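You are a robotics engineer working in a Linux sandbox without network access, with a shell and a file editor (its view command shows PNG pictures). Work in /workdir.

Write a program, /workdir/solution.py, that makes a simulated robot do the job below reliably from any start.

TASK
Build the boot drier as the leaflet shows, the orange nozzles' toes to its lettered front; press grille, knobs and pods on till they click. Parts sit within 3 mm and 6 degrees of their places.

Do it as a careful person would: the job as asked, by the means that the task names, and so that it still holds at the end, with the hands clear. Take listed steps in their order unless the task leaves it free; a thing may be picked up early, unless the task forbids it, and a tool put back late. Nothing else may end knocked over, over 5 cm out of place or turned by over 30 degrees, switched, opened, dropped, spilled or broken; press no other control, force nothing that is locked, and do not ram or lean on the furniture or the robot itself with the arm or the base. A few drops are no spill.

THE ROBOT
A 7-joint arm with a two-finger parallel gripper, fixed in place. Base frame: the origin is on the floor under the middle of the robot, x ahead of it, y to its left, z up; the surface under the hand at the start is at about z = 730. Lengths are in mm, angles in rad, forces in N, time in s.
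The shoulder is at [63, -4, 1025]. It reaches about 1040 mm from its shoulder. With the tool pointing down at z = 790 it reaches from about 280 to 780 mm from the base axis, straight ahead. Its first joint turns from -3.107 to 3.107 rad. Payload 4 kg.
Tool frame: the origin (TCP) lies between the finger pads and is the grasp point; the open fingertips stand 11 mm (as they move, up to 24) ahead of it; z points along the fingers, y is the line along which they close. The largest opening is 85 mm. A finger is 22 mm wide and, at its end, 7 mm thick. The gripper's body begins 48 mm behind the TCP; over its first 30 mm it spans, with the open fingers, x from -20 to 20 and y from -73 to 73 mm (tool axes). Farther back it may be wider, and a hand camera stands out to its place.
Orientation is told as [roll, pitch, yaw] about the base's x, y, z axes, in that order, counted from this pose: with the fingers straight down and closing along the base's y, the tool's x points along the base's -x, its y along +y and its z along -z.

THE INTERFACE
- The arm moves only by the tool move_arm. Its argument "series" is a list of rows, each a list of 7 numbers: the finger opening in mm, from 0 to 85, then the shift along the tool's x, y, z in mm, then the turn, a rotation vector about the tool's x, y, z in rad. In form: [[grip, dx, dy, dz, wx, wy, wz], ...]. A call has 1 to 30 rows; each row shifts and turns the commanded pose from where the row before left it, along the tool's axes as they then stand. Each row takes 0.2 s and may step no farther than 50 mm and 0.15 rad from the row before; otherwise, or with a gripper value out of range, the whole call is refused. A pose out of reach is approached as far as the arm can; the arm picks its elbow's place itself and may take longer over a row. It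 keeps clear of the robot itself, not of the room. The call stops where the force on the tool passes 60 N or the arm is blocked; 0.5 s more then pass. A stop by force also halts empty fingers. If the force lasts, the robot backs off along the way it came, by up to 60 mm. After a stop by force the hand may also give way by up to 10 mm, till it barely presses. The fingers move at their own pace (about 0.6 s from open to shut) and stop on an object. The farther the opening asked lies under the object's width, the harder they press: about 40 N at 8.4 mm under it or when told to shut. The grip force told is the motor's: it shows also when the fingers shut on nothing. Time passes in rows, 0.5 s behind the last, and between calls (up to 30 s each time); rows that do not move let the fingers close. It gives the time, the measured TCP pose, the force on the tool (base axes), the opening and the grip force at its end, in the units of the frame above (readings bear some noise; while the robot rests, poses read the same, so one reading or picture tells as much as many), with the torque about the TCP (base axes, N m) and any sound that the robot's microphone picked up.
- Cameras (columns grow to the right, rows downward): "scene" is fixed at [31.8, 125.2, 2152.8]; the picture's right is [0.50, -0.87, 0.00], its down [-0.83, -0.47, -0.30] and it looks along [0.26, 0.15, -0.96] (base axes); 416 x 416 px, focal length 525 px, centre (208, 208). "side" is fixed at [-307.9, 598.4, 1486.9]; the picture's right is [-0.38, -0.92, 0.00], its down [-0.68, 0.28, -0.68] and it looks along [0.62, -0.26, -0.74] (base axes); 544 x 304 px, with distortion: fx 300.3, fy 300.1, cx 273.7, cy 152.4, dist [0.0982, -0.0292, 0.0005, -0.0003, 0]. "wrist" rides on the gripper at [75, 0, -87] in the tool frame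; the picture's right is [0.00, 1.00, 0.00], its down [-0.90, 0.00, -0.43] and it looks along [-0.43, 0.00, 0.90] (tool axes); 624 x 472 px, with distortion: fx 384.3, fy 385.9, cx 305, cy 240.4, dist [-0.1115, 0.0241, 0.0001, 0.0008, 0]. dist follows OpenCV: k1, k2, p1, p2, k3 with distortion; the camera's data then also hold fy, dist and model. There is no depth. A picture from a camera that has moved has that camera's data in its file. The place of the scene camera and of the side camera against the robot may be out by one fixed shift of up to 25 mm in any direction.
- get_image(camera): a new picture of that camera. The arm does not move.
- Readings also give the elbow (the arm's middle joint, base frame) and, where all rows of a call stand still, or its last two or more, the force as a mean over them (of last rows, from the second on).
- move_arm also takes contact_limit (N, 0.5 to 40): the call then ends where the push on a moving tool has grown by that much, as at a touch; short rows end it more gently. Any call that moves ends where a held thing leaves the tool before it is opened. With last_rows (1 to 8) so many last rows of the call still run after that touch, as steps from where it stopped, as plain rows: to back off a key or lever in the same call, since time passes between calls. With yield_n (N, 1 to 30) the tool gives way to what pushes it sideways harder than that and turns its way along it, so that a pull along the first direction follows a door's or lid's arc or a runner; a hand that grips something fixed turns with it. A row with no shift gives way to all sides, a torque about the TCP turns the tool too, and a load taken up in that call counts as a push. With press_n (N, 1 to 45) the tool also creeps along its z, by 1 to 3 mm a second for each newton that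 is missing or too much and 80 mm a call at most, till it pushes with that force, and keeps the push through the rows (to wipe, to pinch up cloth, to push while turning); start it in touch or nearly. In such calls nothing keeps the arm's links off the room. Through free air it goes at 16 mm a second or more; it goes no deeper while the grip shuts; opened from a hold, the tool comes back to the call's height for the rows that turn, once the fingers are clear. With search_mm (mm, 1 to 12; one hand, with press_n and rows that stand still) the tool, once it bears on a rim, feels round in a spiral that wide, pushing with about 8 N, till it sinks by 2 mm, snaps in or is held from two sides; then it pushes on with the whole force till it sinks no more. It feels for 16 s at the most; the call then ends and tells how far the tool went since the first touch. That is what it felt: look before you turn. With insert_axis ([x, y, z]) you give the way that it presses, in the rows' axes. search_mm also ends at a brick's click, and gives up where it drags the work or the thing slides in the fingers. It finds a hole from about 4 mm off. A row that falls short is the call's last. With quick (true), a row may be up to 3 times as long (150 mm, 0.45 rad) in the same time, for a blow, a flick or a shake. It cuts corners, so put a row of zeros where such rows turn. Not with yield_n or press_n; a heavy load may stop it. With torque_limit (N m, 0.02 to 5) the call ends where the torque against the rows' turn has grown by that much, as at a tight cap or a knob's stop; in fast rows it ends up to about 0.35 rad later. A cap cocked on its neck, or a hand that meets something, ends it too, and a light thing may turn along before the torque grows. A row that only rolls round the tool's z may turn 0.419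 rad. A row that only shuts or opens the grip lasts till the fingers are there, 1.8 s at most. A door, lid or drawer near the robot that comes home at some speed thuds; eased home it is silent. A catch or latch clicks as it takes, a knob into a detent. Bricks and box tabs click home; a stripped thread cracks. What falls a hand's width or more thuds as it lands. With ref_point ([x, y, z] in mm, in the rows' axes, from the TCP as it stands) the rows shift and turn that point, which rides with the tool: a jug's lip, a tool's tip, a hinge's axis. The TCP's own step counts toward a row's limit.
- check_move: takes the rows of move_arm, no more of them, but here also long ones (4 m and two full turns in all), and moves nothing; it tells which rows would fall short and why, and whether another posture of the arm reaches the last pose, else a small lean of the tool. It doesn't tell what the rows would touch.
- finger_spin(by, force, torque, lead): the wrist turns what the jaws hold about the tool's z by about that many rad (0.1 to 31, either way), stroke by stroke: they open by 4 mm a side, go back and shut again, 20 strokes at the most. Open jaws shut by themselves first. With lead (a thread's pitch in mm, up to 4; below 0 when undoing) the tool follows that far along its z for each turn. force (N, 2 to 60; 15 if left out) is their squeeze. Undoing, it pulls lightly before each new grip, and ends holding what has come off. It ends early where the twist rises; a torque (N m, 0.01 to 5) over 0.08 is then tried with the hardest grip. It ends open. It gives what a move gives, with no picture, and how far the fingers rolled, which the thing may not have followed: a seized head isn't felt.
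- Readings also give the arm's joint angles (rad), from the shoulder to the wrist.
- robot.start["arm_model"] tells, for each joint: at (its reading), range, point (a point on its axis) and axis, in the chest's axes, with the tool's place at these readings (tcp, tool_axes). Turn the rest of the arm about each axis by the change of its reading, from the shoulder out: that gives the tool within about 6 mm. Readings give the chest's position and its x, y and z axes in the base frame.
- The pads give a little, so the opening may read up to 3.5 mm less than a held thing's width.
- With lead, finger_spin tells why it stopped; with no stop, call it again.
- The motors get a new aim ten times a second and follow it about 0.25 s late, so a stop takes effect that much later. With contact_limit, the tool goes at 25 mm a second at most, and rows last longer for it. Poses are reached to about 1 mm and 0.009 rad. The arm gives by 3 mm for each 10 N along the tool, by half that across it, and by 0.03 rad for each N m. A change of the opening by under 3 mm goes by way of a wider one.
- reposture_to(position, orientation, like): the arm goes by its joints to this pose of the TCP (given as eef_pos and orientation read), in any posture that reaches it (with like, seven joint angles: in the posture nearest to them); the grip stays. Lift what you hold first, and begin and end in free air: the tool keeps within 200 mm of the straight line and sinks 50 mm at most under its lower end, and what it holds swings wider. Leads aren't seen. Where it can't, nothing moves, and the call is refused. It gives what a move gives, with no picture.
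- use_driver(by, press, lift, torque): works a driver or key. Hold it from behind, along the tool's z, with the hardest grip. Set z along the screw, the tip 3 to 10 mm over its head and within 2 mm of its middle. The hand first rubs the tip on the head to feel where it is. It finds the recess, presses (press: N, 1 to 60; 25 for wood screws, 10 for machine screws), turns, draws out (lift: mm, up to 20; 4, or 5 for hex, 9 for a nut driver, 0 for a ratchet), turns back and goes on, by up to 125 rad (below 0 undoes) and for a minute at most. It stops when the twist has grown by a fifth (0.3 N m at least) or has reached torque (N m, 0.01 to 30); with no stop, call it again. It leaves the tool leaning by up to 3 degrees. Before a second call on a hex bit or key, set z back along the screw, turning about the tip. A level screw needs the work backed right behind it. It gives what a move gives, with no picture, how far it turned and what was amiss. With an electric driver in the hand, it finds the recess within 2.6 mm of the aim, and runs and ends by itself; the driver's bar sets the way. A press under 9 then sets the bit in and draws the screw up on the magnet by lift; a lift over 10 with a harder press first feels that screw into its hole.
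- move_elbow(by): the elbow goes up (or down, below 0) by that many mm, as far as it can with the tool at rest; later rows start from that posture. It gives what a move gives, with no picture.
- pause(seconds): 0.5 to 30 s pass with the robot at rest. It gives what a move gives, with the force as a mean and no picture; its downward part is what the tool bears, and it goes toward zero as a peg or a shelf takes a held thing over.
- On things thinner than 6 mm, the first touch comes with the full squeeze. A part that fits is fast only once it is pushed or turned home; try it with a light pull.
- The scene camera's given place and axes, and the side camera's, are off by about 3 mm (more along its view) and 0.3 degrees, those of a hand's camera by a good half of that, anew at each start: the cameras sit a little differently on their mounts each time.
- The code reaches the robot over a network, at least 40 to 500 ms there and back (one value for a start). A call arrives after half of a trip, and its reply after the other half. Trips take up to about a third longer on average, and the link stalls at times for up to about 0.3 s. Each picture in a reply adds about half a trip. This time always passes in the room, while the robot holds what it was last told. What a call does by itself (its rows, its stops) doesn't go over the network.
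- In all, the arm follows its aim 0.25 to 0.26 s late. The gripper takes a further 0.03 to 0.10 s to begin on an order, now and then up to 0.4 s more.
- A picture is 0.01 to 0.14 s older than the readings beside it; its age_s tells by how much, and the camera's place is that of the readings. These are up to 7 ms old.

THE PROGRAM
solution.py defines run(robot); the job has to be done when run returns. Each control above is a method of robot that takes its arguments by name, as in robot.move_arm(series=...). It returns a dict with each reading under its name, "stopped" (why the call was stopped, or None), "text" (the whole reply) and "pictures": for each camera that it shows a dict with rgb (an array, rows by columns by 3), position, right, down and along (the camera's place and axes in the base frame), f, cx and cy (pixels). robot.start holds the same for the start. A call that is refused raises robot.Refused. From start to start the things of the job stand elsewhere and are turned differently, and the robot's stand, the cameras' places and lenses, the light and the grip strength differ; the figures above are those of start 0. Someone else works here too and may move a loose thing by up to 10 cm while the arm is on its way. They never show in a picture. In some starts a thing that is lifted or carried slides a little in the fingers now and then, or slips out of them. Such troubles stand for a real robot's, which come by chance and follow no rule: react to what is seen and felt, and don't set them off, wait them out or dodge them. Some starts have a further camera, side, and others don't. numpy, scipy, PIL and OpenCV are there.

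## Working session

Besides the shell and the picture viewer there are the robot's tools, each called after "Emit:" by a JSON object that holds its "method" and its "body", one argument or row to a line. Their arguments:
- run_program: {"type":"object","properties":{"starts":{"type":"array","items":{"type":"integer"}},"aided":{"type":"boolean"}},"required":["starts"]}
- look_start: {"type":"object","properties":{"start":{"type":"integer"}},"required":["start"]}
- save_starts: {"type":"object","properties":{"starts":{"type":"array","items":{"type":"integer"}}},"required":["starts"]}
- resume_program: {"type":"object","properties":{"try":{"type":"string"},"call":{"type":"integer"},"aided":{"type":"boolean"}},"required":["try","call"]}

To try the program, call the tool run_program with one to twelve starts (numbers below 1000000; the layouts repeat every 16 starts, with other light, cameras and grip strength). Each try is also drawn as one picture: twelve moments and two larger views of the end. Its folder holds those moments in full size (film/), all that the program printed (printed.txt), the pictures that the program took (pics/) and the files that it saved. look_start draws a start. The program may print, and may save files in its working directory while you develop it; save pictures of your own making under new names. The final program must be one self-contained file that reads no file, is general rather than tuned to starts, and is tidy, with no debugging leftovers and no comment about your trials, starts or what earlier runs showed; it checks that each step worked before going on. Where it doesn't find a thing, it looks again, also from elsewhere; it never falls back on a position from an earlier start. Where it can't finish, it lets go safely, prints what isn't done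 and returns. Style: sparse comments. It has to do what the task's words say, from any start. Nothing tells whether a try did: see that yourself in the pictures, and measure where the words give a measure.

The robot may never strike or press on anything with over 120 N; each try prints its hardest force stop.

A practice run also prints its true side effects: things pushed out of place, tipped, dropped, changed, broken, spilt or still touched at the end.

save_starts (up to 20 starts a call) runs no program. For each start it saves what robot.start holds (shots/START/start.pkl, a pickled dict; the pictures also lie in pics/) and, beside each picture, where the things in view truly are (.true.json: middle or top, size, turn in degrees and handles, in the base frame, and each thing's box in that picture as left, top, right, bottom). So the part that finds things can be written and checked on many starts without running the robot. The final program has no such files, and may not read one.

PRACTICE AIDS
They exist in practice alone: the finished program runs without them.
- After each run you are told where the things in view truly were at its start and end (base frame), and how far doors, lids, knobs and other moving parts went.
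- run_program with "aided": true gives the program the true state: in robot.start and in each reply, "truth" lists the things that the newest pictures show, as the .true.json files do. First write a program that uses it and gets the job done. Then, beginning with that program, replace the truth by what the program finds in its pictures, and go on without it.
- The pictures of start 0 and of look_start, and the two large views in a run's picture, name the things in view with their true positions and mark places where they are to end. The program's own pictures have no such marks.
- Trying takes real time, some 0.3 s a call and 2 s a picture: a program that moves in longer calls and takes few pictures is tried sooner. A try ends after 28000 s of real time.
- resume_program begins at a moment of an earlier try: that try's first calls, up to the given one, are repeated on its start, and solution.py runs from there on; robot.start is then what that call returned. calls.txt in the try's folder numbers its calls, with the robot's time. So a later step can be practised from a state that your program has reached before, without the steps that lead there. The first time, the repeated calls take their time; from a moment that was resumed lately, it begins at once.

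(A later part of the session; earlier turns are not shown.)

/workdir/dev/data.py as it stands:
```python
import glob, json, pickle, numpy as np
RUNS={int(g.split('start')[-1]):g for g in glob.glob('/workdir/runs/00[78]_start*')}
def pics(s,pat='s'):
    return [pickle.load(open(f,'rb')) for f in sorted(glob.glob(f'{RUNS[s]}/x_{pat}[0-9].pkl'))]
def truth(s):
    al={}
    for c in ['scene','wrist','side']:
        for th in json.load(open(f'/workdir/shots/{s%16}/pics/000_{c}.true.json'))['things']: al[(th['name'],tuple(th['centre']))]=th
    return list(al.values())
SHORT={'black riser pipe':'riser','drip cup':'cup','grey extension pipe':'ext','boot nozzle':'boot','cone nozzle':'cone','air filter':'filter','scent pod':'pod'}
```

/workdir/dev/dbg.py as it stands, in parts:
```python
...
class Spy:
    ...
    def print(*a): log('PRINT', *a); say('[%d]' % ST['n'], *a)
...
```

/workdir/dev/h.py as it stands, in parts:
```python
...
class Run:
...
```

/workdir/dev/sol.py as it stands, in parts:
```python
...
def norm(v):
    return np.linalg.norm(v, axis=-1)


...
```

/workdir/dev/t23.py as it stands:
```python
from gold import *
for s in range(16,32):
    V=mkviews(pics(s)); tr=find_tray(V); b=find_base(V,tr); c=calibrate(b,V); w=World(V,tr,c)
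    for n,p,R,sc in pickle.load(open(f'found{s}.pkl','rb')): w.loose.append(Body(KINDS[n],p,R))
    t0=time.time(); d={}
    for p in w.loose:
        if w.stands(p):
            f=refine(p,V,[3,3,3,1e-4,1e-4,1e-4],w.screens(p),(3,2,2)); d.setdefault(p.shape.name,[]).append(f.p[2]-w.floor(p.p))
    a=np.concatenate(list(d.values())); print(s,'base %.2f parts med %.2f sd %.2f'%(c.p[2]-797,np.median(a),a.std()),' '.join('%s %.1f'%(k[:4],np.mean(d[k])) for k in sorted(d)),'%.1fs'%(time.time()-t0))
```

View /workdir/start0/pics/000_side.png

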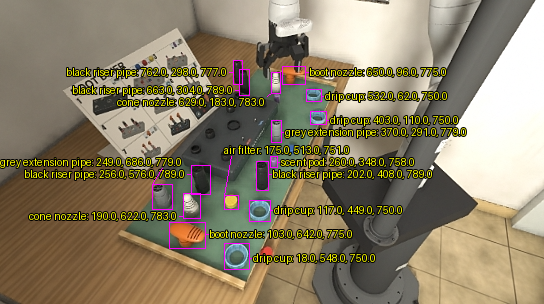

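```bash
cd /workdir/dev; time python t23.py 2>&1 | cut -c1-200
```

```text
16 base -0.89 parts med -0.18 sd 0.54 blue -1.0 boot -0.1 cone 0.5 cup -0.3 exte -0.1 filt -0.8 gril -0.3 pod -0.8 red  0.3 rise 0.1 0.9s
17 base -0.20 parts med 0.14 sd 0.47 blue -0.7 boot 0.0 cone 0.1 cup -0.2 exte 0.2 gril 0.7 pod -1.0 red  -0.4 rise 0.4 0.8s
18 base -0.65 parts med -0.38 sd 0.66 blue -1.0 boot -0.2 cone 0.3 cup -1.0 exte -0.5 filt -1.1 gril 0.5 pod -1.0 red  -0.7 rise 0.1 0.9s
19 base -0.51 parts med -0.25 sd 0.55 blue -0.5 boot -0.3 cone -0.3 cup -0.1 exte -0.4 filt -1.1 gril 1.0 pod -0.6 red  -1.1 rise 0.3 0.8s
20 base -0.78 parts med -0.62 sd 0.58 blue -1.4 boot -0.2 cone -0.7 cup -0.5 exte -0.9 filt -1.0 gril 0.9 pod -1.1 red  -1.4 rise -0.6 1.0s
21 base -0.40 parts med 0.13 sd 0.41 blue -0.7 boot 0.4 cone 0.3 cup 0.0 exte 0.4 filt -0.4 pod -0.6 red  -0.1 rise 0.2 0.7s
22 base -0.52 parts med -0.54 sd 0.76 blue -1.1 boot -0.3 cone -0.3 cup -1.1 exte -0.7 filt -1.5 gril 0.7 pod -1.0 red  -1.0 rise 0.5 0.9s
23 base -0.62 parts med -0.43 sd 0.54 blue -1.1 boot -0.5 cone -0.4 cup -0.2 exte -0.8 filt -1.6 gril -0.1 pod -0.9 red  -1.0 rise -0.3 0.9s
24 base -0.69 parts med -0.22 sd 0.55 blue -1.0 boot -0.3 cone 0.1 cup -0.3 exte -0.1 filt -0.7 gril -0.2 pod -1.0 red  -1.2 rise 0.0 0.8s
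25 base -0.52 parts med -0.28 sd 0.64 blue -0.3 boot -0.1 cone 0.1 cup -0.2 exte -0.3 filt -1.6 gril 0.1 pod -0.9 red  -0.4 rise -0.6 0.9s
26 base -0.57 parts med -0.28 sd 0.59 blue -1.1 boot 0.2 cone 0.2 cup -0.7 exte -0.0 filt -1.0 gril 0.3 pod -0.9 red  -1.0 rise 0.5 0.8s
27 base -1.90 parts med -1.24 sd 0.98 blue -2.6 boot -1.4 cone 0.2 cup -1.5 exte -0.8 filt -2.0 gril -0.9 pod -1.0 red  -2.3 rise -1.6 0.9s
28 base -0.67 parts med 0.11 sd 0.53 blue -1.2 boot -0.4 cone 0.3 cup 0.4 exte 0.4 filt -0.6 gril 0.0 pod -0.5 red  -0.2 rise 0.3 0.9s
29 base -0.72 parts med 0.10 sd 0.57 boot 0.1 cone 0.2 cup -0.4 exte -0.3 filt -0.5 gril 0.7 pod -0.6 rise 0.4 0.9s
30 base -0.36 parts med -0.08 sd 0.44 blue -0.9 boot -0.1 cone 0.2 cup 0.1 exte -0.1 filt -0.2 gril 0.6 pod -0.6 red  -0.7 rise 0.2 1.0s
31 base -0.97 parts med -0.09 sd 0.51 blue -1.0 boot 0.2 cone 0.4 cup -0.4 exte -0.4 filt -0.4 gril 0.2 pod -1.0 red  -0.9 rise 0.2 0.8s
real	0m28.542s
user	0m29.406s
sys	0m0.623s
```

```bash
cd /workdir; grep -v "track d" runs/009_start2/log.txt | grep -v "   \. {'contact" | cut -c1-210 | awk 'NR>20' | head -150
```

```text
100 180s  sight d [-0.6  0.5  0. ] sc1.00
107 193s  hold [-0.36 -0.28 34.94] vs plan [-0.36 -0.28  0.84] vs seen [-0.2  -1.27  0.  ] rot [-0.1  0.3  0.1] sc0.75
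117 208s  low [-1.2  1.5 17.2] [ 0.1 -0.8 14.9] [ 0.   1.4 11.9] [ 0.8  0.4 11.9] [-0.9  0.7 10.6] [-0.5  0.1  1. ]! lean0.0
121 213s  placed vs held [-0.2  -0.24 -1.  ] vs seat [-0.66 -0.09  0.  ] sc0.65 
121 213s == left pod
121 213s  plan pod p[335.6 193.5 738.6] lean0.0 yaw-0.0 sc0.70 tilt0 beta0 op 40 roll2.5 
124 218s  sight d [-0.1  0.7 -0. ] sc0.61
131 230s  hold [-0.09 -0.33 38.9 ] vs plan [-0.09 -0.33 -0.38] vs seen [-0.28  0.23 -0.  ] rot [ 0.1 -0.  -0.4] sc0.66
141 247s  low [-0.5 -1.2 16.2] [ 0.6  1.2 17.6] [-1.2 -0.6 14.6] [ 0.7 -0.7 14.5] [-0.3  0.  12.1] [0.3 1.  0.8]! lean0.1
142 248s PRINT left pod: the left pod did not go home
148 261s  low [-0.1  1.8  3.5] [0.2 0.8 0.2]! lean0.5
180 314s stock 17 of 17 ['extension p[756.6 338.8 741.6] lean93.3 yaw-128.9 sc0.75']
180 314s == left pod
180 314s  plan pod p[195.  492.9 738.6] lean0.0 yaw-0.0 sc0.78 tilt0 beta0 op 40 roll4.7 
183 332s  sight d [ 0.7 -0.6 -0. ] sc0.64
190 344s  hold [-0.31 -0.31 39.02] vs plan [-0.31 -0.31 -0.27] vs seen [-0.94 -1.31  0.  ] rot [ 0.2  0.1 -0.1] sc0.69
201 365s  low [-0.5  1.5 18.9] [-0.1 -0.6 15.7] [-0.1 -0.5 15.8] [-0.4  1.2 15.1] [ 0.3 -0.7 12.3] [ 0.7 -0.2 12.2]! lean0.1
202 371s    . {'press_n': 10, 'search_mm': 5, 'insert_axis': [np.float64(0.0029999955000020247), np.float64(-0.004999956666803333), np.float64(0.9999830000856664)]} [397.6, 527.5, 833.0] F [0.6, 0.5, 0.9] op 22
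204 374s  low [-1.5  0.8  0.5]! lean0.6
205 376s PRINT left pod: the left pod did not go home
212 393s  low [ 1.2 -2.9 10.1] [ 0.4 -0.4 -0. ]! lean0.3
244 447s stock 17 of 17 ['extension p[756.4 338.7 741.9] lean93.3 yaw-128.9 sc0.72']
244 447s == left pod
244 447s  plan pod p[192.9 491.2 738.6] lean0.0 yaw0.0 sc0.82 tilt0 beta0 op 40 roll2.1 
247 464s  sight d [-0.6  0.  -0. ] sc0.60
254 475s  hold [-0.64 -0.36 39.47] vs plan [-0.64 -0.36  0.18] vs seen [-0.4 -0.5 -0. ] rot [ 0.3 -0.2 -0.2] sc0.67
264 492s  low [ 0.2 -1.1 17.8] [-0.   0.6 16.6] [ 0.7 -0.1 15.1] [-0.6  0.4 12.8] [ 1.2  0.3 14.3] [-1.1  1.   0.3]! lean0.2
268 497s  placed vs held [-0.   -0.33 -0.25] vs seat [-1.13  0.69  0.  ] sc0.78 
268 497s == right pod
268 497s  plan pod p[145.  406.2 738.6] lean0.0 yaw-0.0 sc0.74 tilt0 beta0 op 40 roll1.3 
271 502s  sight d [-0.2  0.7 -0. ] sc0.62
278 514s  hold [-0.16 -0.19 38.47] vs plan [-0.16 -0.19 -0.81] vs seen [-0.17 -0.37  0.  ] rot [-0.  -0.1  0.3] sc0.68
286 531s  low [-0.5  0.6 19. ] [-0.2 -0.6 15.6] [ 0.1  0.3 14.8] [ 0.8 -0.7  1.5]! lean0.4
287 532s PRINT right pod: the right pod did not go home
293 545s  low [ 1.4 -0.9  5.9] [-0.1 -1.2 -0. ]! lean0.2
325 598s stock 16 of 16 ['extension p[276.  388.4 738.7] lean0.0 yaw-0.0 sc0.65']
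325 598s == right pod
325 598s  plan pod p[167.4 463.1 738.6] lean0.0 yaw-0.0 sc0.78 tilt0 beta0 op 40 roll4.7 
328 615s  sight d [ 0.7 -0.5 -0. ] sc0.68
335 627s  hold [-1.64 -0.19 39.88] vs plan [-1.64 -0.19  0.6 ] vs seen [-0.59 -1.12 -0.  ] rot [-0.1 -0.1  0.3] sc0.67
344 642s  low [-0.7 -2.  19.2] [-1.3 -0.1 15.5] [ 0.3 -0.2 16.4] [ 0.2 -0.1 13.4] [ 0.6 -0.7  0.4]! lean0.1
348 647s  placed vs held [-0.26 -0.18 -0.45] vs seat [ 0.32 -0.86  0.  ] sc0.76 
348 647s == grille
348 647s  plan grille p[424.8 188.  738.7] lean0.0 yaw0.0 sc0.82 tilt0 beta0 op 70 roll4.8 
351 652s  sight d [ 0.6 -0.5  0. ] sc1.00
358 665s  hold [-0.93 -0.31 25.74] vs plan [-0.93 -0.31  0.14] vs seen [-0.37 -1.53 -0.  ] rot [-0.2 -0.3  0.3] sc0.73
368 682s  low [-1.9 -0.1 25.1] [ 1.4 -0.4 22.1] [ 0.4  0.6 21. ] [-0.2 -0.4 19.8] [ 0.4  0.5 20. ] [-0.8  0.6  8.3]! lean0.1
369 689s    . {'press_n': 10, 'search_mm': 5, 'insert_axis': [np.float64(-0.006999942833473391), np.float64(0.003999891334003365), np.float64(0.9999675003067069)]} [461.8, 384.9, 817.8] F [0.1, -0.4, -0.2] op 5
371 692s  low [-1.2  0.6 -1.2]! lean0.1
375 696s  placed vs held [ 0.52 -0.04  1.22] vs seat [-0.69  0.58  0.  ] sc0.66 
375 696s == rear left riser
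375 696s  plan riser p[289.4 571.7 738.7] lean0.0 yaw-0.0 sc0.91 tilt0 beta0 op 52.6 roll2.0 
378 702s  sight d [-0.5  0.3 -0. ] sc0.80
385 713s  hold [-0.59 -0.43 71.71] vs plan [-0.59 -0.43  0.44] vs seen [-0.63 -0.73 -0.  ] rot [0.2 0.  0.2] sc0.81
395 730s  low [ 0.9 -0.5 26.7] [ 0.3  1.4 24.8] [-0.2  0.6 24.4] [-0.8 -0.  20.3] [-0.7 -0.1 20.1] [-0.2 -0.1  7.1]! lean0.3
396 747s    . {'press_n': 10, 'search_mm': 5, 'insert_axis': [np.float64(0.004999979166692707), np.float64(-0.004999916667083332), np.float64(0.9999750002083325)]} [444.9, 470.8, 871.8] F [8.0, -8.7, 10.1] op 3
398 750s  low [-1.2  2.   6.9]! lean1.4
398 750s PRINT rear left riser: the rear left riser did not go home
405 767s  low [ 0.1 -1.8  7.7] [ 0.4 -1.3  5.8]! lean0.1
437 821s stock 14 of 14 ['extension p[275.9 388.3 738.7] lean0.0 yaw-0.0 sc0.63']
437 821s == rear left riser
437 821s  plan riser p[530.   84.7 738.7] lean0.0 yaw-0.0 sc0.85 tilt0 beta0 op 52.6 roll2.2 
440 834s  sight d [-0.3  0.9  0. ] sc0.90
447 845s  hold [-1.44 -0.26 71.45] vs plan [-1.44 -0.26  0.19] vs seen [-1.27 -0.47  0.  ] rot [-0.   0.1 -0.2] sc0.73
456 861s  low [-0.2  1.  26.5] [-0.4 -0.5 23.9] [-0.8 -0.5 24.1] [ 0.1  0.  21. ] [-0.5  1.5  0.5]! lean0.3
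460 865s  placed vs held [-0.11 -0.68 -0.54] vs seat [-0.59  0.86  0.  ] sc0.75 
460 865s == rear right riser
460 865s  plan riser p[164.  462.3 738.6] lean0.0 yaw0.0 sc0.84 tilt0 beta0 op 52.6 roll1.8 
463 872s  sight d [-0.8  0.5 -0. ] sc0.76
470 883s  hold [-0.36 -0.71 71.37] vs plan [-0.36 -0.71  0.11] vs seen [-1.18 -1.53 -0.  ] rot [ 0.3 -0.2 -0.1] sc0.71
481 903s  low [ 0.8  0.6 26.8] [ 0.1 -0.4 24.7] [ 0.4 -0.7 24. ] [ 0.6 -0.8 20.5] [ 0.5 -0.7 20.4] [-0.6 -0.1  7. ]! lean0.8
482 921s    . {'press_n': 10, 'search_mm': 5, 'insert_axis': [np.float64(0.009999833334166663), np.float64(-0.002999845501477018), np.float64(0.999945500645038)]} [547.5, 371.7, 871.0] F [-2.9, -13.8, 9.5] op 3
484 924s  low [ 0.5 -0.5  6.5]! lean1.7
484 924s PRINT rear right riser: the rear right riser did not go home
489 935s  low [ 0.9 -0.6 10.3]! lean0.1
490 936s  low [ 0.7 -0.6 10.3]! lean0.1
522 990s stock 13 of 13 ['extension p[756.6 338.5 741.7] lean92.8 yaw-128.8 sc0.73']
522 990s == rear right riser
522 990s  plan riser p[165.2 463.2 738.6] lean0.0 yaw0.0 sc0.84 tilt0 beta0 op 52.6 roll1.3 
525 1007s  sight d [-0.6  0.8  0. ] sc0.85
532 1018s  hold [-2.03 -0.36 72.03] vs plan [-2.03 -0.36  0.76] vs seen [-1.09  0.35 -0.01] rot [ 0.4 -0.3 -0.4] sc0.75
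543 1040s  low [ 0.5 -0.5 26.5] [-0.4  0.4 24.2] [-0.2  0.4 23.6] [ 0.2 -0.6 22.1] [-0.8  0.4 21.6] [ 0.6 -0.7  0.3]! lean0.2
547 1045s  placed vs held [-0.9   0.05 -0.33] vs seat [-0.29 -0.61  0.  ] sc0.71 
547 1045s == front left riser
547 1045s  plan riser p[503.7   5.1 738.6] lean0.0 yaw0.0 sc0.81 tilt0 beta0 op 52.6 roll5.0 
550 1052s  sight d [-0.1 -0.7  0. ] sc0.85
557 1062s  hold [-0.15 -0.31 71.84] vs plan [-0.15 -0.31  0.58] vs seen [-0.73 -0.53 -0.01] rot [-0.1 -0.2 -0.3] sc0.79
567 1080s  low [ 0.6  0.1 26.8] [-0.2 -0.9 25.4] [ 0.7 -0.  24.3] [-0.5  0.7 21.8] [-0.1 -0.8 21.9] [-1.5  0.2  0.4]! lean0.3
571 1085s  placed vs held [ 0.3  -0.24 -0.4 ] vs seat [-1.2   0.01 -0.  ] sc0.84 
571 1085s == front right riser
571 1085s  plan riser p[234.3 699.3 738.7] lean0.0 yaw-0.0 sc0.92 tilt8 beta7 op 52.6 roll2.5 
574 1092s  sight d [-0.1 -0.3 -0. ] sc0.95
581 1104s  hold [-7.79 -0.54 72.01] vs plan [ 0.04 -0.54  1.26] vs seen [-0.86 -0.97 -0.11] rot [ 0.1  0.4 -0.2] sc0.71
589 1120s  low [-0.1  0.2 25.8] [ 0.8 -0.7 24.9] [ 0.1 -0.  23.9] [ 0.6 -1.1  0.3]! lean0.2
593 1125s  placed vs held [-0.32  0.91 -0.31] vs seat [ 0.26 -0.2  -0.  ] sc0.74 
593 1125s == rear left cup
593 1125s  plan cup p[560.9 162.8 738.7] lean0.0 yaw0.0 sc0.79 tilt0 beta0 op 76 roll2.3 
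596 1133s  sight d [-0.3  0.9  0. ] sc0.75
603 1146s  hold [-0.77 -0.34 24.37] vs plan [-0.77 -0.34 -0.94] vs seen [-0.56 -0.4  -0.  ] rot [ 0.4  0.  -0.1] sc0.68
619 1171s  low [ 0.7 -0.3 77.3] [ 0.5  0.4 75.2] [ 0.8  0.1 73.8] [-1.2  0.4 72.5] [ 0.7  0.5 70.4] [-1.   0.4 59.8] [ 0.1 -0.5 57.4] [ 0.8 -1.3 54.2] [ 0.7  0.8 53.4] [-0.3 -0.6 51.4] [-0.3  1.  51.4] [-0.5  1
623 1175s  placed vs held [-0.05 -0.49 -1.09] vs seat [-0.5   0.79  0.  ] sc0.65 
623 1175s == rear right cup
623 1175s  plan cup p[175.5 340.2 738.7] lean0.0 yaw-0.0 sc0.83 tilt0 beta0 op 76 roll1.9 
626 1182s  sight d [-0.7  0.7  0. ] sc0.67
633 1194s  hold [-2.15 -0.1  24.53] vs plan [-2.15 -0.1  -0.79] vs seen [-0.62 -0.61 -0.  ] rot [-0.2  0.2  0.2] sc0.72
650 1222s  low [ 0.9 -0.9 77.5] [-0.5 -0.6 74.5] [ 0.7  1.3 72.5] [-0.3 -1.6 72.8] [-0.2  0.9 71.2] [-0.1 -0.2 59.5] [ 0.9  0.4 56.4] [-0.8 -0.6 54.6] [-0.3  1.6 52.4] [ 1.5  0.  52.5] [-1.1 -0.5 51.9] [ 0.6 -0
651 1234s    . {'press_n': 10, 'search_mm': 5, 'insert_axis': [np.float64(-0.000999999833333342), np.float64(0.0019999976666676836), np.float64(0.9999975000017084)]} [545.9, 371.9, 844.1] F [-1.4, -0.9, 0.3] op
653 1237s  low [1.3 1.6 0.9] lean0.6
657 1242s  placed vs held [-0.21 -0.25 -0.93] vs seat [1.09 1.33 0.  ] sc0.65 
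657 1242s == front left cup
657 1242s  plan cup p[ 52.5 511.5 738.7] lean0.0 yaw0.0 sc0.78 tilt0 beta0 op 76 roll3.9 
660 1250s  sight d [ 0.8 -0.4  0. ] sc0.57
667 1262s  hold [-0.8  -0.12 25.11] vs plan [-0.8  -0.12 -0.2 ] vs seen [-0.53 -1.55 -0.  ] rot [-0.1 -0.  -0.2] sc0.69
684 1289s  low [-0.6  0.3 76.8] [ 0.7  0.4 74.3] [-0.4 -0.1 73.5] [ 0.5 -0.5 71.9] [-0.2  0.5 72.4] [-0.8 -0.4 59.7] [-0.2 -0.7 57. ] [-0.4  0.8 54.8] [ 0.4  0.2 52.8] [ 0.2 -1.3 52.7] [-0.7  0.2 51.3] [ 0.2  0
685 1294s    . {'press_n': 10, 'search_mm': 5, 'insert_axis': [np.float64(-0.003999989333341866), np.float64(0.0019999826666989334), np.float64(0.9999900000273332)]} [335.8, 449.0, 844.3] F [-0.9, -0.3, 0.0] op
687 1297s  low [0.5 0.7 0.7]! lean0.2
691 1302s  placed vs held [ 0.18  0.01 -0.71] vs seat [0.73 0.7  0.  ] sc0.72 
691 1302s == front right cup
691 1302s  plan cup p[647.1 -96.2 726.6] lean0.0 yaw-0.0 sc0.97 tilt0 beta0 op 76 roll2.3 
694 1310s  sight d [-0.1  1.2  0. ] sc0.59
701 1323s  hold [-0.97 -0.15 26.28] vs plan [-0.97 -0.15  0.96] vs seen [ 0.06  0.7  -0.01] rot [-0.2  0.   0.4] sc0.76
702 1325s PRINT front right cup: no clear way
704 1331s    . {} [589.7, -10.0, 874.2] F [-0.7, 0.6, 0.6] op 0.3 thud stopped in row 10: the held thing left the tool; the commanded pose is now the measured one 
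705 1332s PRINT Stopped: it slipped out of the fingers
705 1332s PRINT Not done: front right cup, left extension, right extension, left cone, right cone, left boot, right boot.
```

```bash
cd /workdir; grep -E "^(13[1-9]|14[0-3]|19[0-9]|20[0-5]|26[0-8]|28[0-7]|34[0-8]) " runs/009_start2/log.txt | cut -c1-700 | grep -v "track"; sed -n '140,143p' runs/009_start2/calls.txt | cut -c1-300
```

```text
131 230s  hold [-0.09 -0.33 38.9 ] vs plan [-0.09 -0.33 -0.38] vs seen [-0.28  0.23 -0.  ] rot [ 0.1 -0.  -0.4] sc0.66
141 247s    . {'contact_limit': 6.0} [399.4, 527.5, 833.2] F [-0.8, 0.6, 0.8] op 22.2  stopped in row 4: the force on the tool changed by as much as was asked; the commanded pose now lies on the ro 
141 247s  low [-0.5 -1.2 16.2] [ 0.6  1.2 17.6] [-1.2 -0.6 14.6] [ 0.7 -0.7 14.5] [-0.3  0.  12.1] [0.3 1.  0.8]! lean0.1
142 248s PRINT left pod: the left pod did not go home
190 344s  hold [-0.31 -0.31 39.02] vs plan [-0.31 -0.31 -0.27] vs seen [-0.94 -1.31  0.  ] rot [ 0.2  0.1 -0.1] sc0.69
201 365s    . {'contact_limit': 6.0} [400.3, 525.9, 844.7] F [-0.2, -0.1, 0.7] op 22.2  stopped in row 3: the force on the tool changed by as much as was asked; the commanded pose now lies on the ro 
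201 365s  low [-0.5  1.5 18.9] [-0.1 -0.6 15.7] [-0.1 -0.5 15.8] [-0.4  1.2 15.1] [ 0.3 -0.7 12.3] [ 0.7 -0.2 12.2]! lean0.1
202 371s    . {'press_n': 10, 'search_mm': 5, 'insert_axis': [np.float64(0.0029999955000020247), np.float64(-0.004999956666803333), np.float64(0.9999830000856664)]} [397.6, 527.5, 833.0] F [0.6, 0.5, 0.9] op 22.2  stopped in row 2: it sank and bears again, or is held from two sides; the commanded pose is now the measured o t: 371.3|eef_pos: [397.6, 527.5, 833.0]|orientation: [0.0, 0.007, 1.956]|ft_force: [0.6, 0.5, 0.9]|mean force: [0.06, -0.5, 6.55]|moment: [0.02, -0.02, 0.03]|opening: 22.2|finger_force: 24.6|joint angles: [1.203, 0.969, 0.464, 1.063, -0.401, 1.196, -1.955]|elbow: [191.5, 323.8, 1259.1]|joints allow a turn about the tool's z of: [1.222, -5.76]|the tool went since the first 
203 373s    . {'contact_limit': 4} [397.7, 527.4, 833.0] F [0.6, 0.3, 0.6] op 22.2  stopped in row 1: the force on the tool changed by as much as was asked; the commanded pose now lies on the ro 
204 374s    . {'contact_limit': 6.0} [397.8, 527.2, 833.0] F [-0.3, -0.6, 1.0] op 22.2  stopped in row 1: the force on the tool changed by as much as was asked; the commanded pose now lies on the ro 
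204 374s  low [-1.5  0.8  0.5]! lean0.6
205 376s PRINT left pod: the left pod did not go home
264 492s    . {'contact_limit': 6.0} [398.3, 527.2, 833.3] F [0.4, 0.5, 0.5] op 21.8 snap stopped in row 4: the force on the tool changed by as much as was asked; the commanded pose now lies on the ro 
264 492s  low [ 0.2 -1.1 17.8] [-0.   0.6 16.6] [ 0.7 -0.1 15.1] [-0.6  0.4 12.8] [ 1.2  0.3 14.3] [-1.1  1.   0.3]! lean0.2
268 497s  placed vs held [-0.   -0.33 -0.25] vs seat [-1.13  0.69  0.  ] sc0.78 
268 497s == right pod
268 497s  plan pod p[145.  406.2 738.6] lean0.0 yaw-0.0 sc0.74 tilt0 beta0 op 40 roll1.3 
286 531s    . {'contact_limit': 6.0} [605.6, 321.4, 833.2] F [-1.2, -2.8, 2.1] op 21.5  stopped in row 4: the force on the tool changed by as much as was asked; the commanded pose now lies on the ro 
286 531s  low [-0.5  0.6 19. ] [-0.2 -0.6 15.6] [ 0.1  0.3 14.8] [ 0.8 -0.7  1.5]! lean0.4
287 532s PRINT right pod: the right pod did not go home
344 642s    . {'contact_limit': 6.0} [604.3, 322.1, 833.6] F [0.2, -0.1, -0.2] op 21.6 snap stopped in row 4: the force on the tool changed by as much as was asked; the commanded pose now lies on the ro 
344 642s  low [-0.7 -2.  19.2] [-1.3 -0.1 15.5] [ 0.3 -0.2 16.4] [ 0.2 -0.1 13.4] [ 0.6 -0.7  0.4]! lean0.1
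348 647s  placed vs held [-0.26 -0.18 -0.45] vs seat [ 0.32 -0.86  0.  ] sc0.76 
348 647s == grille
348 647s  plan grille p[424.8 188.  738.7] lean0.0 yaw0.0 sc0.82 tilt0 beta0 op 70 roll4.8 
140 244.7 s move_arm
141 246.7 s move_arm
142 248.4 s move_arm
143 249.9 s move_arm
```

```bash
cd /workdir; grep -h "press_n" runs/009_start*/log.txt | sed -e 's/.*insert_axis[^}]*} //' | cut -c1-260 | head -40; grep -h "PRINT" runs/009_start[046]/log.txt | cut -c1-200
```

```text
[347.9, 413.9, 822.2] F [0.7, 0.3, 1.4] op 27.2  stopped in row 2: it sank and bears again, or is held from two sides; the commanded pose is now the measured o t: 154.2|eef_pos: [347.9, 413.9, 822.2]|orientation: [0.011, -0.005, -3.14]|ft_force: [0.7, 0.3, 1.4
[351.9, 413.8, 822.7] F [-0.8, 0.3, 1.0] op 27.7 snap stopped in row 2: it sank and bears again, or is held from two sides; the commanded pose is now the measured o t: 261.1|eef_pos: [351.9, 413.8, 822.7]|orientation: [0.005, -0.007, -3.14]|ft_force: [-0.8, 0.
[428.5, 418.8, 821.1] F [0.7, 0.8, 0.1] op 50.6 snap stopped in row 2: it sank and bears again, or is held from two sides; the commanded pose is now the measured o t: 422.7|eef_pos: [428.5, 418.8, 821.1]|orientation: [0.0, 0.002, -1.173]|ft_force: [0.7, 0.8, 0
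[412.1, 505.2, 846.5] F [2.8, -4.2, 6.3] op 56.5   t: 648.9|eef_pos: [412.1, 505.2, 846.5]|orientation: [-0.007, 0.014, 1.943]|ft_force: [2.8, -4.2, 6.3]|mean force: [-0.45, -0.02, 6.56]|moment: [-0.06, 0.0, -0.02]|opening: 56.5|finger_force: 34.5|joint angles
[490.5, 291.4, 847.4] F [0.3, 1.5, 0.1] op 57.9  stopped in row 2: it sank and bears again, or is held from two sides; the commanded pose is now the measured o t: 805.0|eef_pos: [490.5, 291.4, 847.4]|orientation: [0.021, 0.014, -1.178]|ft_force: [0.3, 1.5, 0.1
[456.0, 310.2, 821.9] F [0.4, 0.1, 2.1] op 27.7 snap stopped in row 2: it sank and bears again, or is held from two sides; the commanded pose is now the measured o t: 120.3|eef_pos: [456.0, 310.2, 821.9]|orientation: [0.0, 0.005, -1.572]|ft_force: [0.4, 0.1, 2
[387.9, 378.5, 821.3] F [1.6, 0.0, 0.3] op 27.5 snap stopped in row 2: it sank and bears again, or is held from two sides; the commanded pose is now the measured o t: 168.1|eef_pos: [387.9, 378.5, 821.3]|orientation: [0.012, 0.005, 3.138]|ft_force: [1.6, 0.0, 
[397.6, 527.5, 833.0] F [0.6, 0.5, 0.9] op 22.2  stopped in row 2: it sank and bears again, or is held from two sides; the commanded pose is now the measured o t: 371.3|eef_pos: [397.6, 527.5, 833.0]|orientation: [0.0, 0.007, 1.956]|ft_force: [0.6, 0.5, 0.9]|m
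[461.8, 384.9, 817.8] F [0.1, -0.4, -0.2] op 50.9 snap stopped in row 2: it sank and bears again, or is held from two sides; the commanded pose is now the measured o t: 688.8|eef_pos: [461.8, 384.9, 817.8]|orientation: [-0.003, 0.004, -3.121]|ft_force: [0.1, -
[444.9, 470.8, 871.8] F [8.0, -8.7, 10.1] op 34.4   t: 747.2|eef_pos: [444.9, 470.8, 871.8]|orientation: [-0.011, 0.021, 1.927]|ft_force: [8.0, -8.7, 10.1]|mean force: [-0.83, 0.78, 7.53]|moment: [-0.31, -0.21, -0.01]|opening: 34.4|finger_force: 24.2|joint ang
[547.5, 371.7, 871.0] F [-2.9, -13.8, 9.5] op 34.0   t: 920.8|eef_pos: [547.5, 371.7, 871.0]|orientation: [-0.023, -0.003, -0.419]|ft_force: [-2.9, -13.8, 9.5]|mean force: [1.86, -2.04, 7.58]|moment: [-0.55, 0.24, 0.0]|opening: 34.0|finger_force: 24.1|joint an
[545.9, 371.9, 844.1] F [-1.4, -0.9, 0.3] op 56.3  stopped in row 2: it sank and bears again, or is held from two sides; the commanded pose is now the measured o t: 1234.1|eef_pos: [545.9, 371.9, 844.1]|orientation: [-0.019, 0.001, -0.407]|ft_force: [-1.4, -0.
[335.8, 449.0, 844.3] F [-0.9, -0.3, 0.0] op 57.9  stopped in row 2: it sank and bears again, or is held from two sides; the commanded pose is now the measured o t: 1294.1|eef_pos: [335.8, 449.0, 844.3]|orientation: [-0.002, 0.004, 2.742]|ft_force: [-0.9, -0.3
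[388.0, 448.9, 824.3] F [0.8, -0.4, 0.9] op 27.8 snap stopped in row 2: it sank and bears again, or is held from two sides; the commanded pose is now the measured o t: 138.7|eef_pos: [388.0, 448.9, 824.3]|orientation: [-0.005, 0.005, -3.141]|ft_force: [0.8, -0
[461.8, 453.1, 821.7] F [-0.4, 0.0, 0.4] op 51.7 snap stopped in row 2: it sank and bears again, or is held from two sides; the commanded pose is now the measured o t: 361.2|eef_pos: [461.8, 453.1, 821.7]|orientation: [-0.005, 0.265, -1.969]|ft_force: [-0.4, 0
[544.4, 446.2, 1008.6] F [-0.3, -0.4, 7.7] op 39.8   t: 927.8|eef_pos: [544.4, 446.2, 1008.6]|orientation: [-0.004, 0.131, -2.363]|ft_force: [-0.3, -0.4, 7.7]|mean force: [-0.49, 0.23, 7.5]|moment: [-0.07, 0.14, 0.03]|opening: 39.8|finger_force: 32.1|joint ang
[455.7, 309.9, 821.1] F [1.8, -0.6, 0.6] op 28.1  stopped in row 2: it sank and bears again, or is held from two sides; the commanded pose is now the measured o t: 110.9|eef_pos: [455.7, 309.9, 821.1]|orientation: [0.002, -0.003, -1.566]|ft_force: [1.8, -0.6, 
[455.7, 309.7, 821.1] F [0.4, 0.0, 2.2] op 27.5  stopped in row 2: it sank and bears again, or is held from two sides; the commanded pose is now the measured o t: 211.7|eef_pos: [455.7, 309.7, 821.1]|orientation: [0.002, -0.001, -1.566]|ft_force: [0.4, 0.0, 2.
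[455.7, 309.5, 821.0] F [0.4, 0.2, 2.0] op 27.6  stopped in row 2: it sank and bears again, or is held from two sides; the commanded pose is now the measured o t: 315.6|eef_pos: [455.7, 309.5, 821.0]|orientation: [0.002, -0.002, -1.569]|ft_force: [0.4, 0.2, 2.
[455.7, 307.6, 820.8] F [1.0, -0.3, 0.5] op 27.5  stopped in row 2: it sank and bears again, or is held from two sides; the commanded pose is now the measured o t: 419.7|eef_pos: [455.7, 307.6, 820.8]|orientation: [-0.002, 0.0, -1.564]|ft_force: [1.0, -0.3, 0.
[455.7, 309.1, 820.9] F [0.7, 0.4, 0.5] op 27.1  stopped in row 2: it sank and bears again, or is held from two sides; the commanded pose is now the measured o t: 522.2|eef_pos: [455.7, 309.1, 820.9]|orientation: [0.0, 0.0, -1.569]|ft_force: [0.7, 0.4, 0.5]|me
90 159s PRINT red knob: the red knob did not go home
507 856s PRINT right extension: the extension is not where it was
660 1108s PRINT The boot drier is built.
106 163s PRINT filter: it slipped out of the fingers
585 930s PRINT right boot: the right boot did not go home
647 1024s PRINT The boot drier is built.
66 115s PRINT blue knob: the blue knob did not go home
127 216s PRINT blue knob: the blue knob did not go home
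189 319s PRINT blue knob: the blue knob did not go home
251 424s PRINT blue knob: the blue knob did not go home
313 526s PRINT blue knob: the blue knob did not go home
351 582s PRINT Stopped: the blue knob could not be fitted
351 582s PRINT Not done: blue knob, red knob, filter, left pod, right pod, grille, rear left riser, rear right riser, front left riser, front right riser, rear left cup, rear right cup, front left cup
```

```bash
cd /workdir/dev; cat > t26.py <<'E'
from h import *
r=Run('009_start2')
for n in (385,389):
    x=r.by[n]; print(n,x['tag'],x['hand'][0]); 
    for t in x['truth'] or []:
        if norm(np.array(t['centre'])-x['hand'][0])<80: print(t)
print([ (x['n'],x['tag']) for x in r.rec[10:30]])
E
python t26.py
```

```text
385 <module>/attempt/pick [288.93 572.54 810.36]
{'name': 'black riser pipe', 'centre': [290.0, 573.0, 790.0], 'size': [39.0, 39.0, 95.0], 'yaw': -40.0, 'tilt': 0, 'foot_top_z': [742.0, 837.0]}
{'name': 'cone nozzle', 'centre': [226.0, 586.0, 783.0], 'size': [39.0, 39.0, 82.0], 'yaw': -45.0, 'tilt': 0, 'foot_top_z': [742.0, 824.0]}
389 attempt/insert/hover [447.19 466.43 899.53]
{'name': 'black riser pipe', 'centre': [448.0, 467.0, 873.0], 'size': [39.0, 39.0, 95.0], 'yaw': -111.0, 'tilt': 0, 'foot_top_z': [825.0, 920.0]}
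[(34, '<module>/get_bearings/look_at'), (37, '<module>/get_bearings/look_at'), (40, '<module>/get_bearings/look_at'), (43, '<module>/get_bearings/look_at'), (46, '<module>/attempt/pick'), (53, '<module>/attempt/pick'), (57, 'attempt/insert/hover'), (70, '_run_code/<module>/attempt'), (73, '<module>/attempt/pick'), (80, '<module>/attempt/pick'), (84, 'attempt/insert/hover'), (97, '_run_code/<module>/attempt'), (100, '<module>/attempt/pick'), (107, '<module>/attempt/pick'), (111, 'attempt/insert/hover'), (121, '_run_code/<module>/attempt'), (124, '<module>/attempt/pick'), (131, '<module>/attempt/pick'), (135, 'attempt/insert/hover'), (146, 'recover/put_down/hover')]
```

```bash
cd /workdir/dev; cat > t26.py <<'E'
from h import *
def truehold(x,kind):
    c=[t for t in x['truth'] or [] if SHORT[t['name']]==dict(extension='ext').get(kind,kind)]
    if not c: return None
    t=min(c,key=lambda t:norm(np.array(t['centre'])-x['hand'][0]))
    if norm(np.array(t['centre'])-x['hand'][0])>60: return None
    return (np.array(t['centre'])-x['hand'][0])@x['hand'][1],t['tilt']
def pairs(r):
    prev=None
    for x in r.rec:
        if 'pick' in x['tag']: prev=x
        elif 'hover' in x['tag']: yield prev,x; prev=x
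if __name__=='__main__':
  for n in ['009_start%d'%i for i in (0,2,4,6)]:
    r=Run(n)
    for a,b in pairs(r):
        k=b['hold']['kind']; A,B=truehold(a,k),truehold(b,k)
        if A and B and (norm(A[0]-B[0])>1.9 or A[1]!=B[1]): print(n,a['n'],b['n'],k,B[0]-A[0],A[1],B[1],a['opening'],b['opening'])
E
python t26.py
```

```text
009_start0 188 192 pod [ 2.05  0.55 -0.16] 0 0 21.9 21.9
009_start0 264 269 riser [ 1.95  0.96 -0.04] 1 0 34.7 34.7
009_start0 363 368 cup [ 2.4  -0.59  0.27] 0 0 57.5 56.9
009_start0 397 402 cup [-1.57 -2.33 -0.48] 0 0 55.9 55.9
009_start0 428 432 cup [2.2  1.54 0.14] 0 0 57.5 56.3
009_start2 278 282 pod [ 1.32  3.   -0.16] 0 0 21.5 21.5
009_start2 282 291 pod [ 0.39 -2.72 -0.38] 0 0 21.5 21.5
009_start2 385 389 riser [-1.28 -0.52  6.17] 0 0 34.7 34.4
009_start2 389 403 riser [ 0.35  2.58 -0.39] 0 1 34.4 34.4
009_start2 470 475 riser [-1.1   2.37  5.47] 1 1 34.0 34.0
009_start2 475 488 riser [ 0.07 -0.03  5.43] 1 1 34.0 34.0
009_start2 532 537 riser [ 0.16  2.58 -0.06] 0 0 34.6 34.6
009_start2 557 561 riser [-0.71 -1.87 -0.85] 0 0 35.0 35.0
009_start2 633 638 cup [-0.56  1.83 -3.62] 0 0 56.8 56.3
009_start2 667 672 cup [-1.16 -2.27 -0.44] 0 1 57.9 57.9
009_start4 171 176 pod [-2.8  -1.28 -0.23] 0 1 22.0 22.0
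009_start4 294 298 riser [-2.3  -1.16  1.09] 0 0 34.7 34.7
009_start4 400 404 cup [-1.86 -1.56 -0.28] 0 0 56.2 56.2
009_start4 428 432 cup [ 1.78 -0.01 -1.91] 0 0 57.9 57.8
009_start4 478 483 extension [1.66 1.51 0.07] 0 0 34.9 34.9
009_start4 503 507 cone [-1.77 -1.35 -0.49] 0 0 38.9 38.3
009_start4 525 529 cone [ 1.69  0.85 -0.15] 0 1 39.0 39.0
009_start4 572 576 boot [-0.79  0.8  -1.51] 0 4 39.7 39.8
009_start4 633 637 boot [ 2.01 -0.67  1.08] 1 0 39.5 39.5
```

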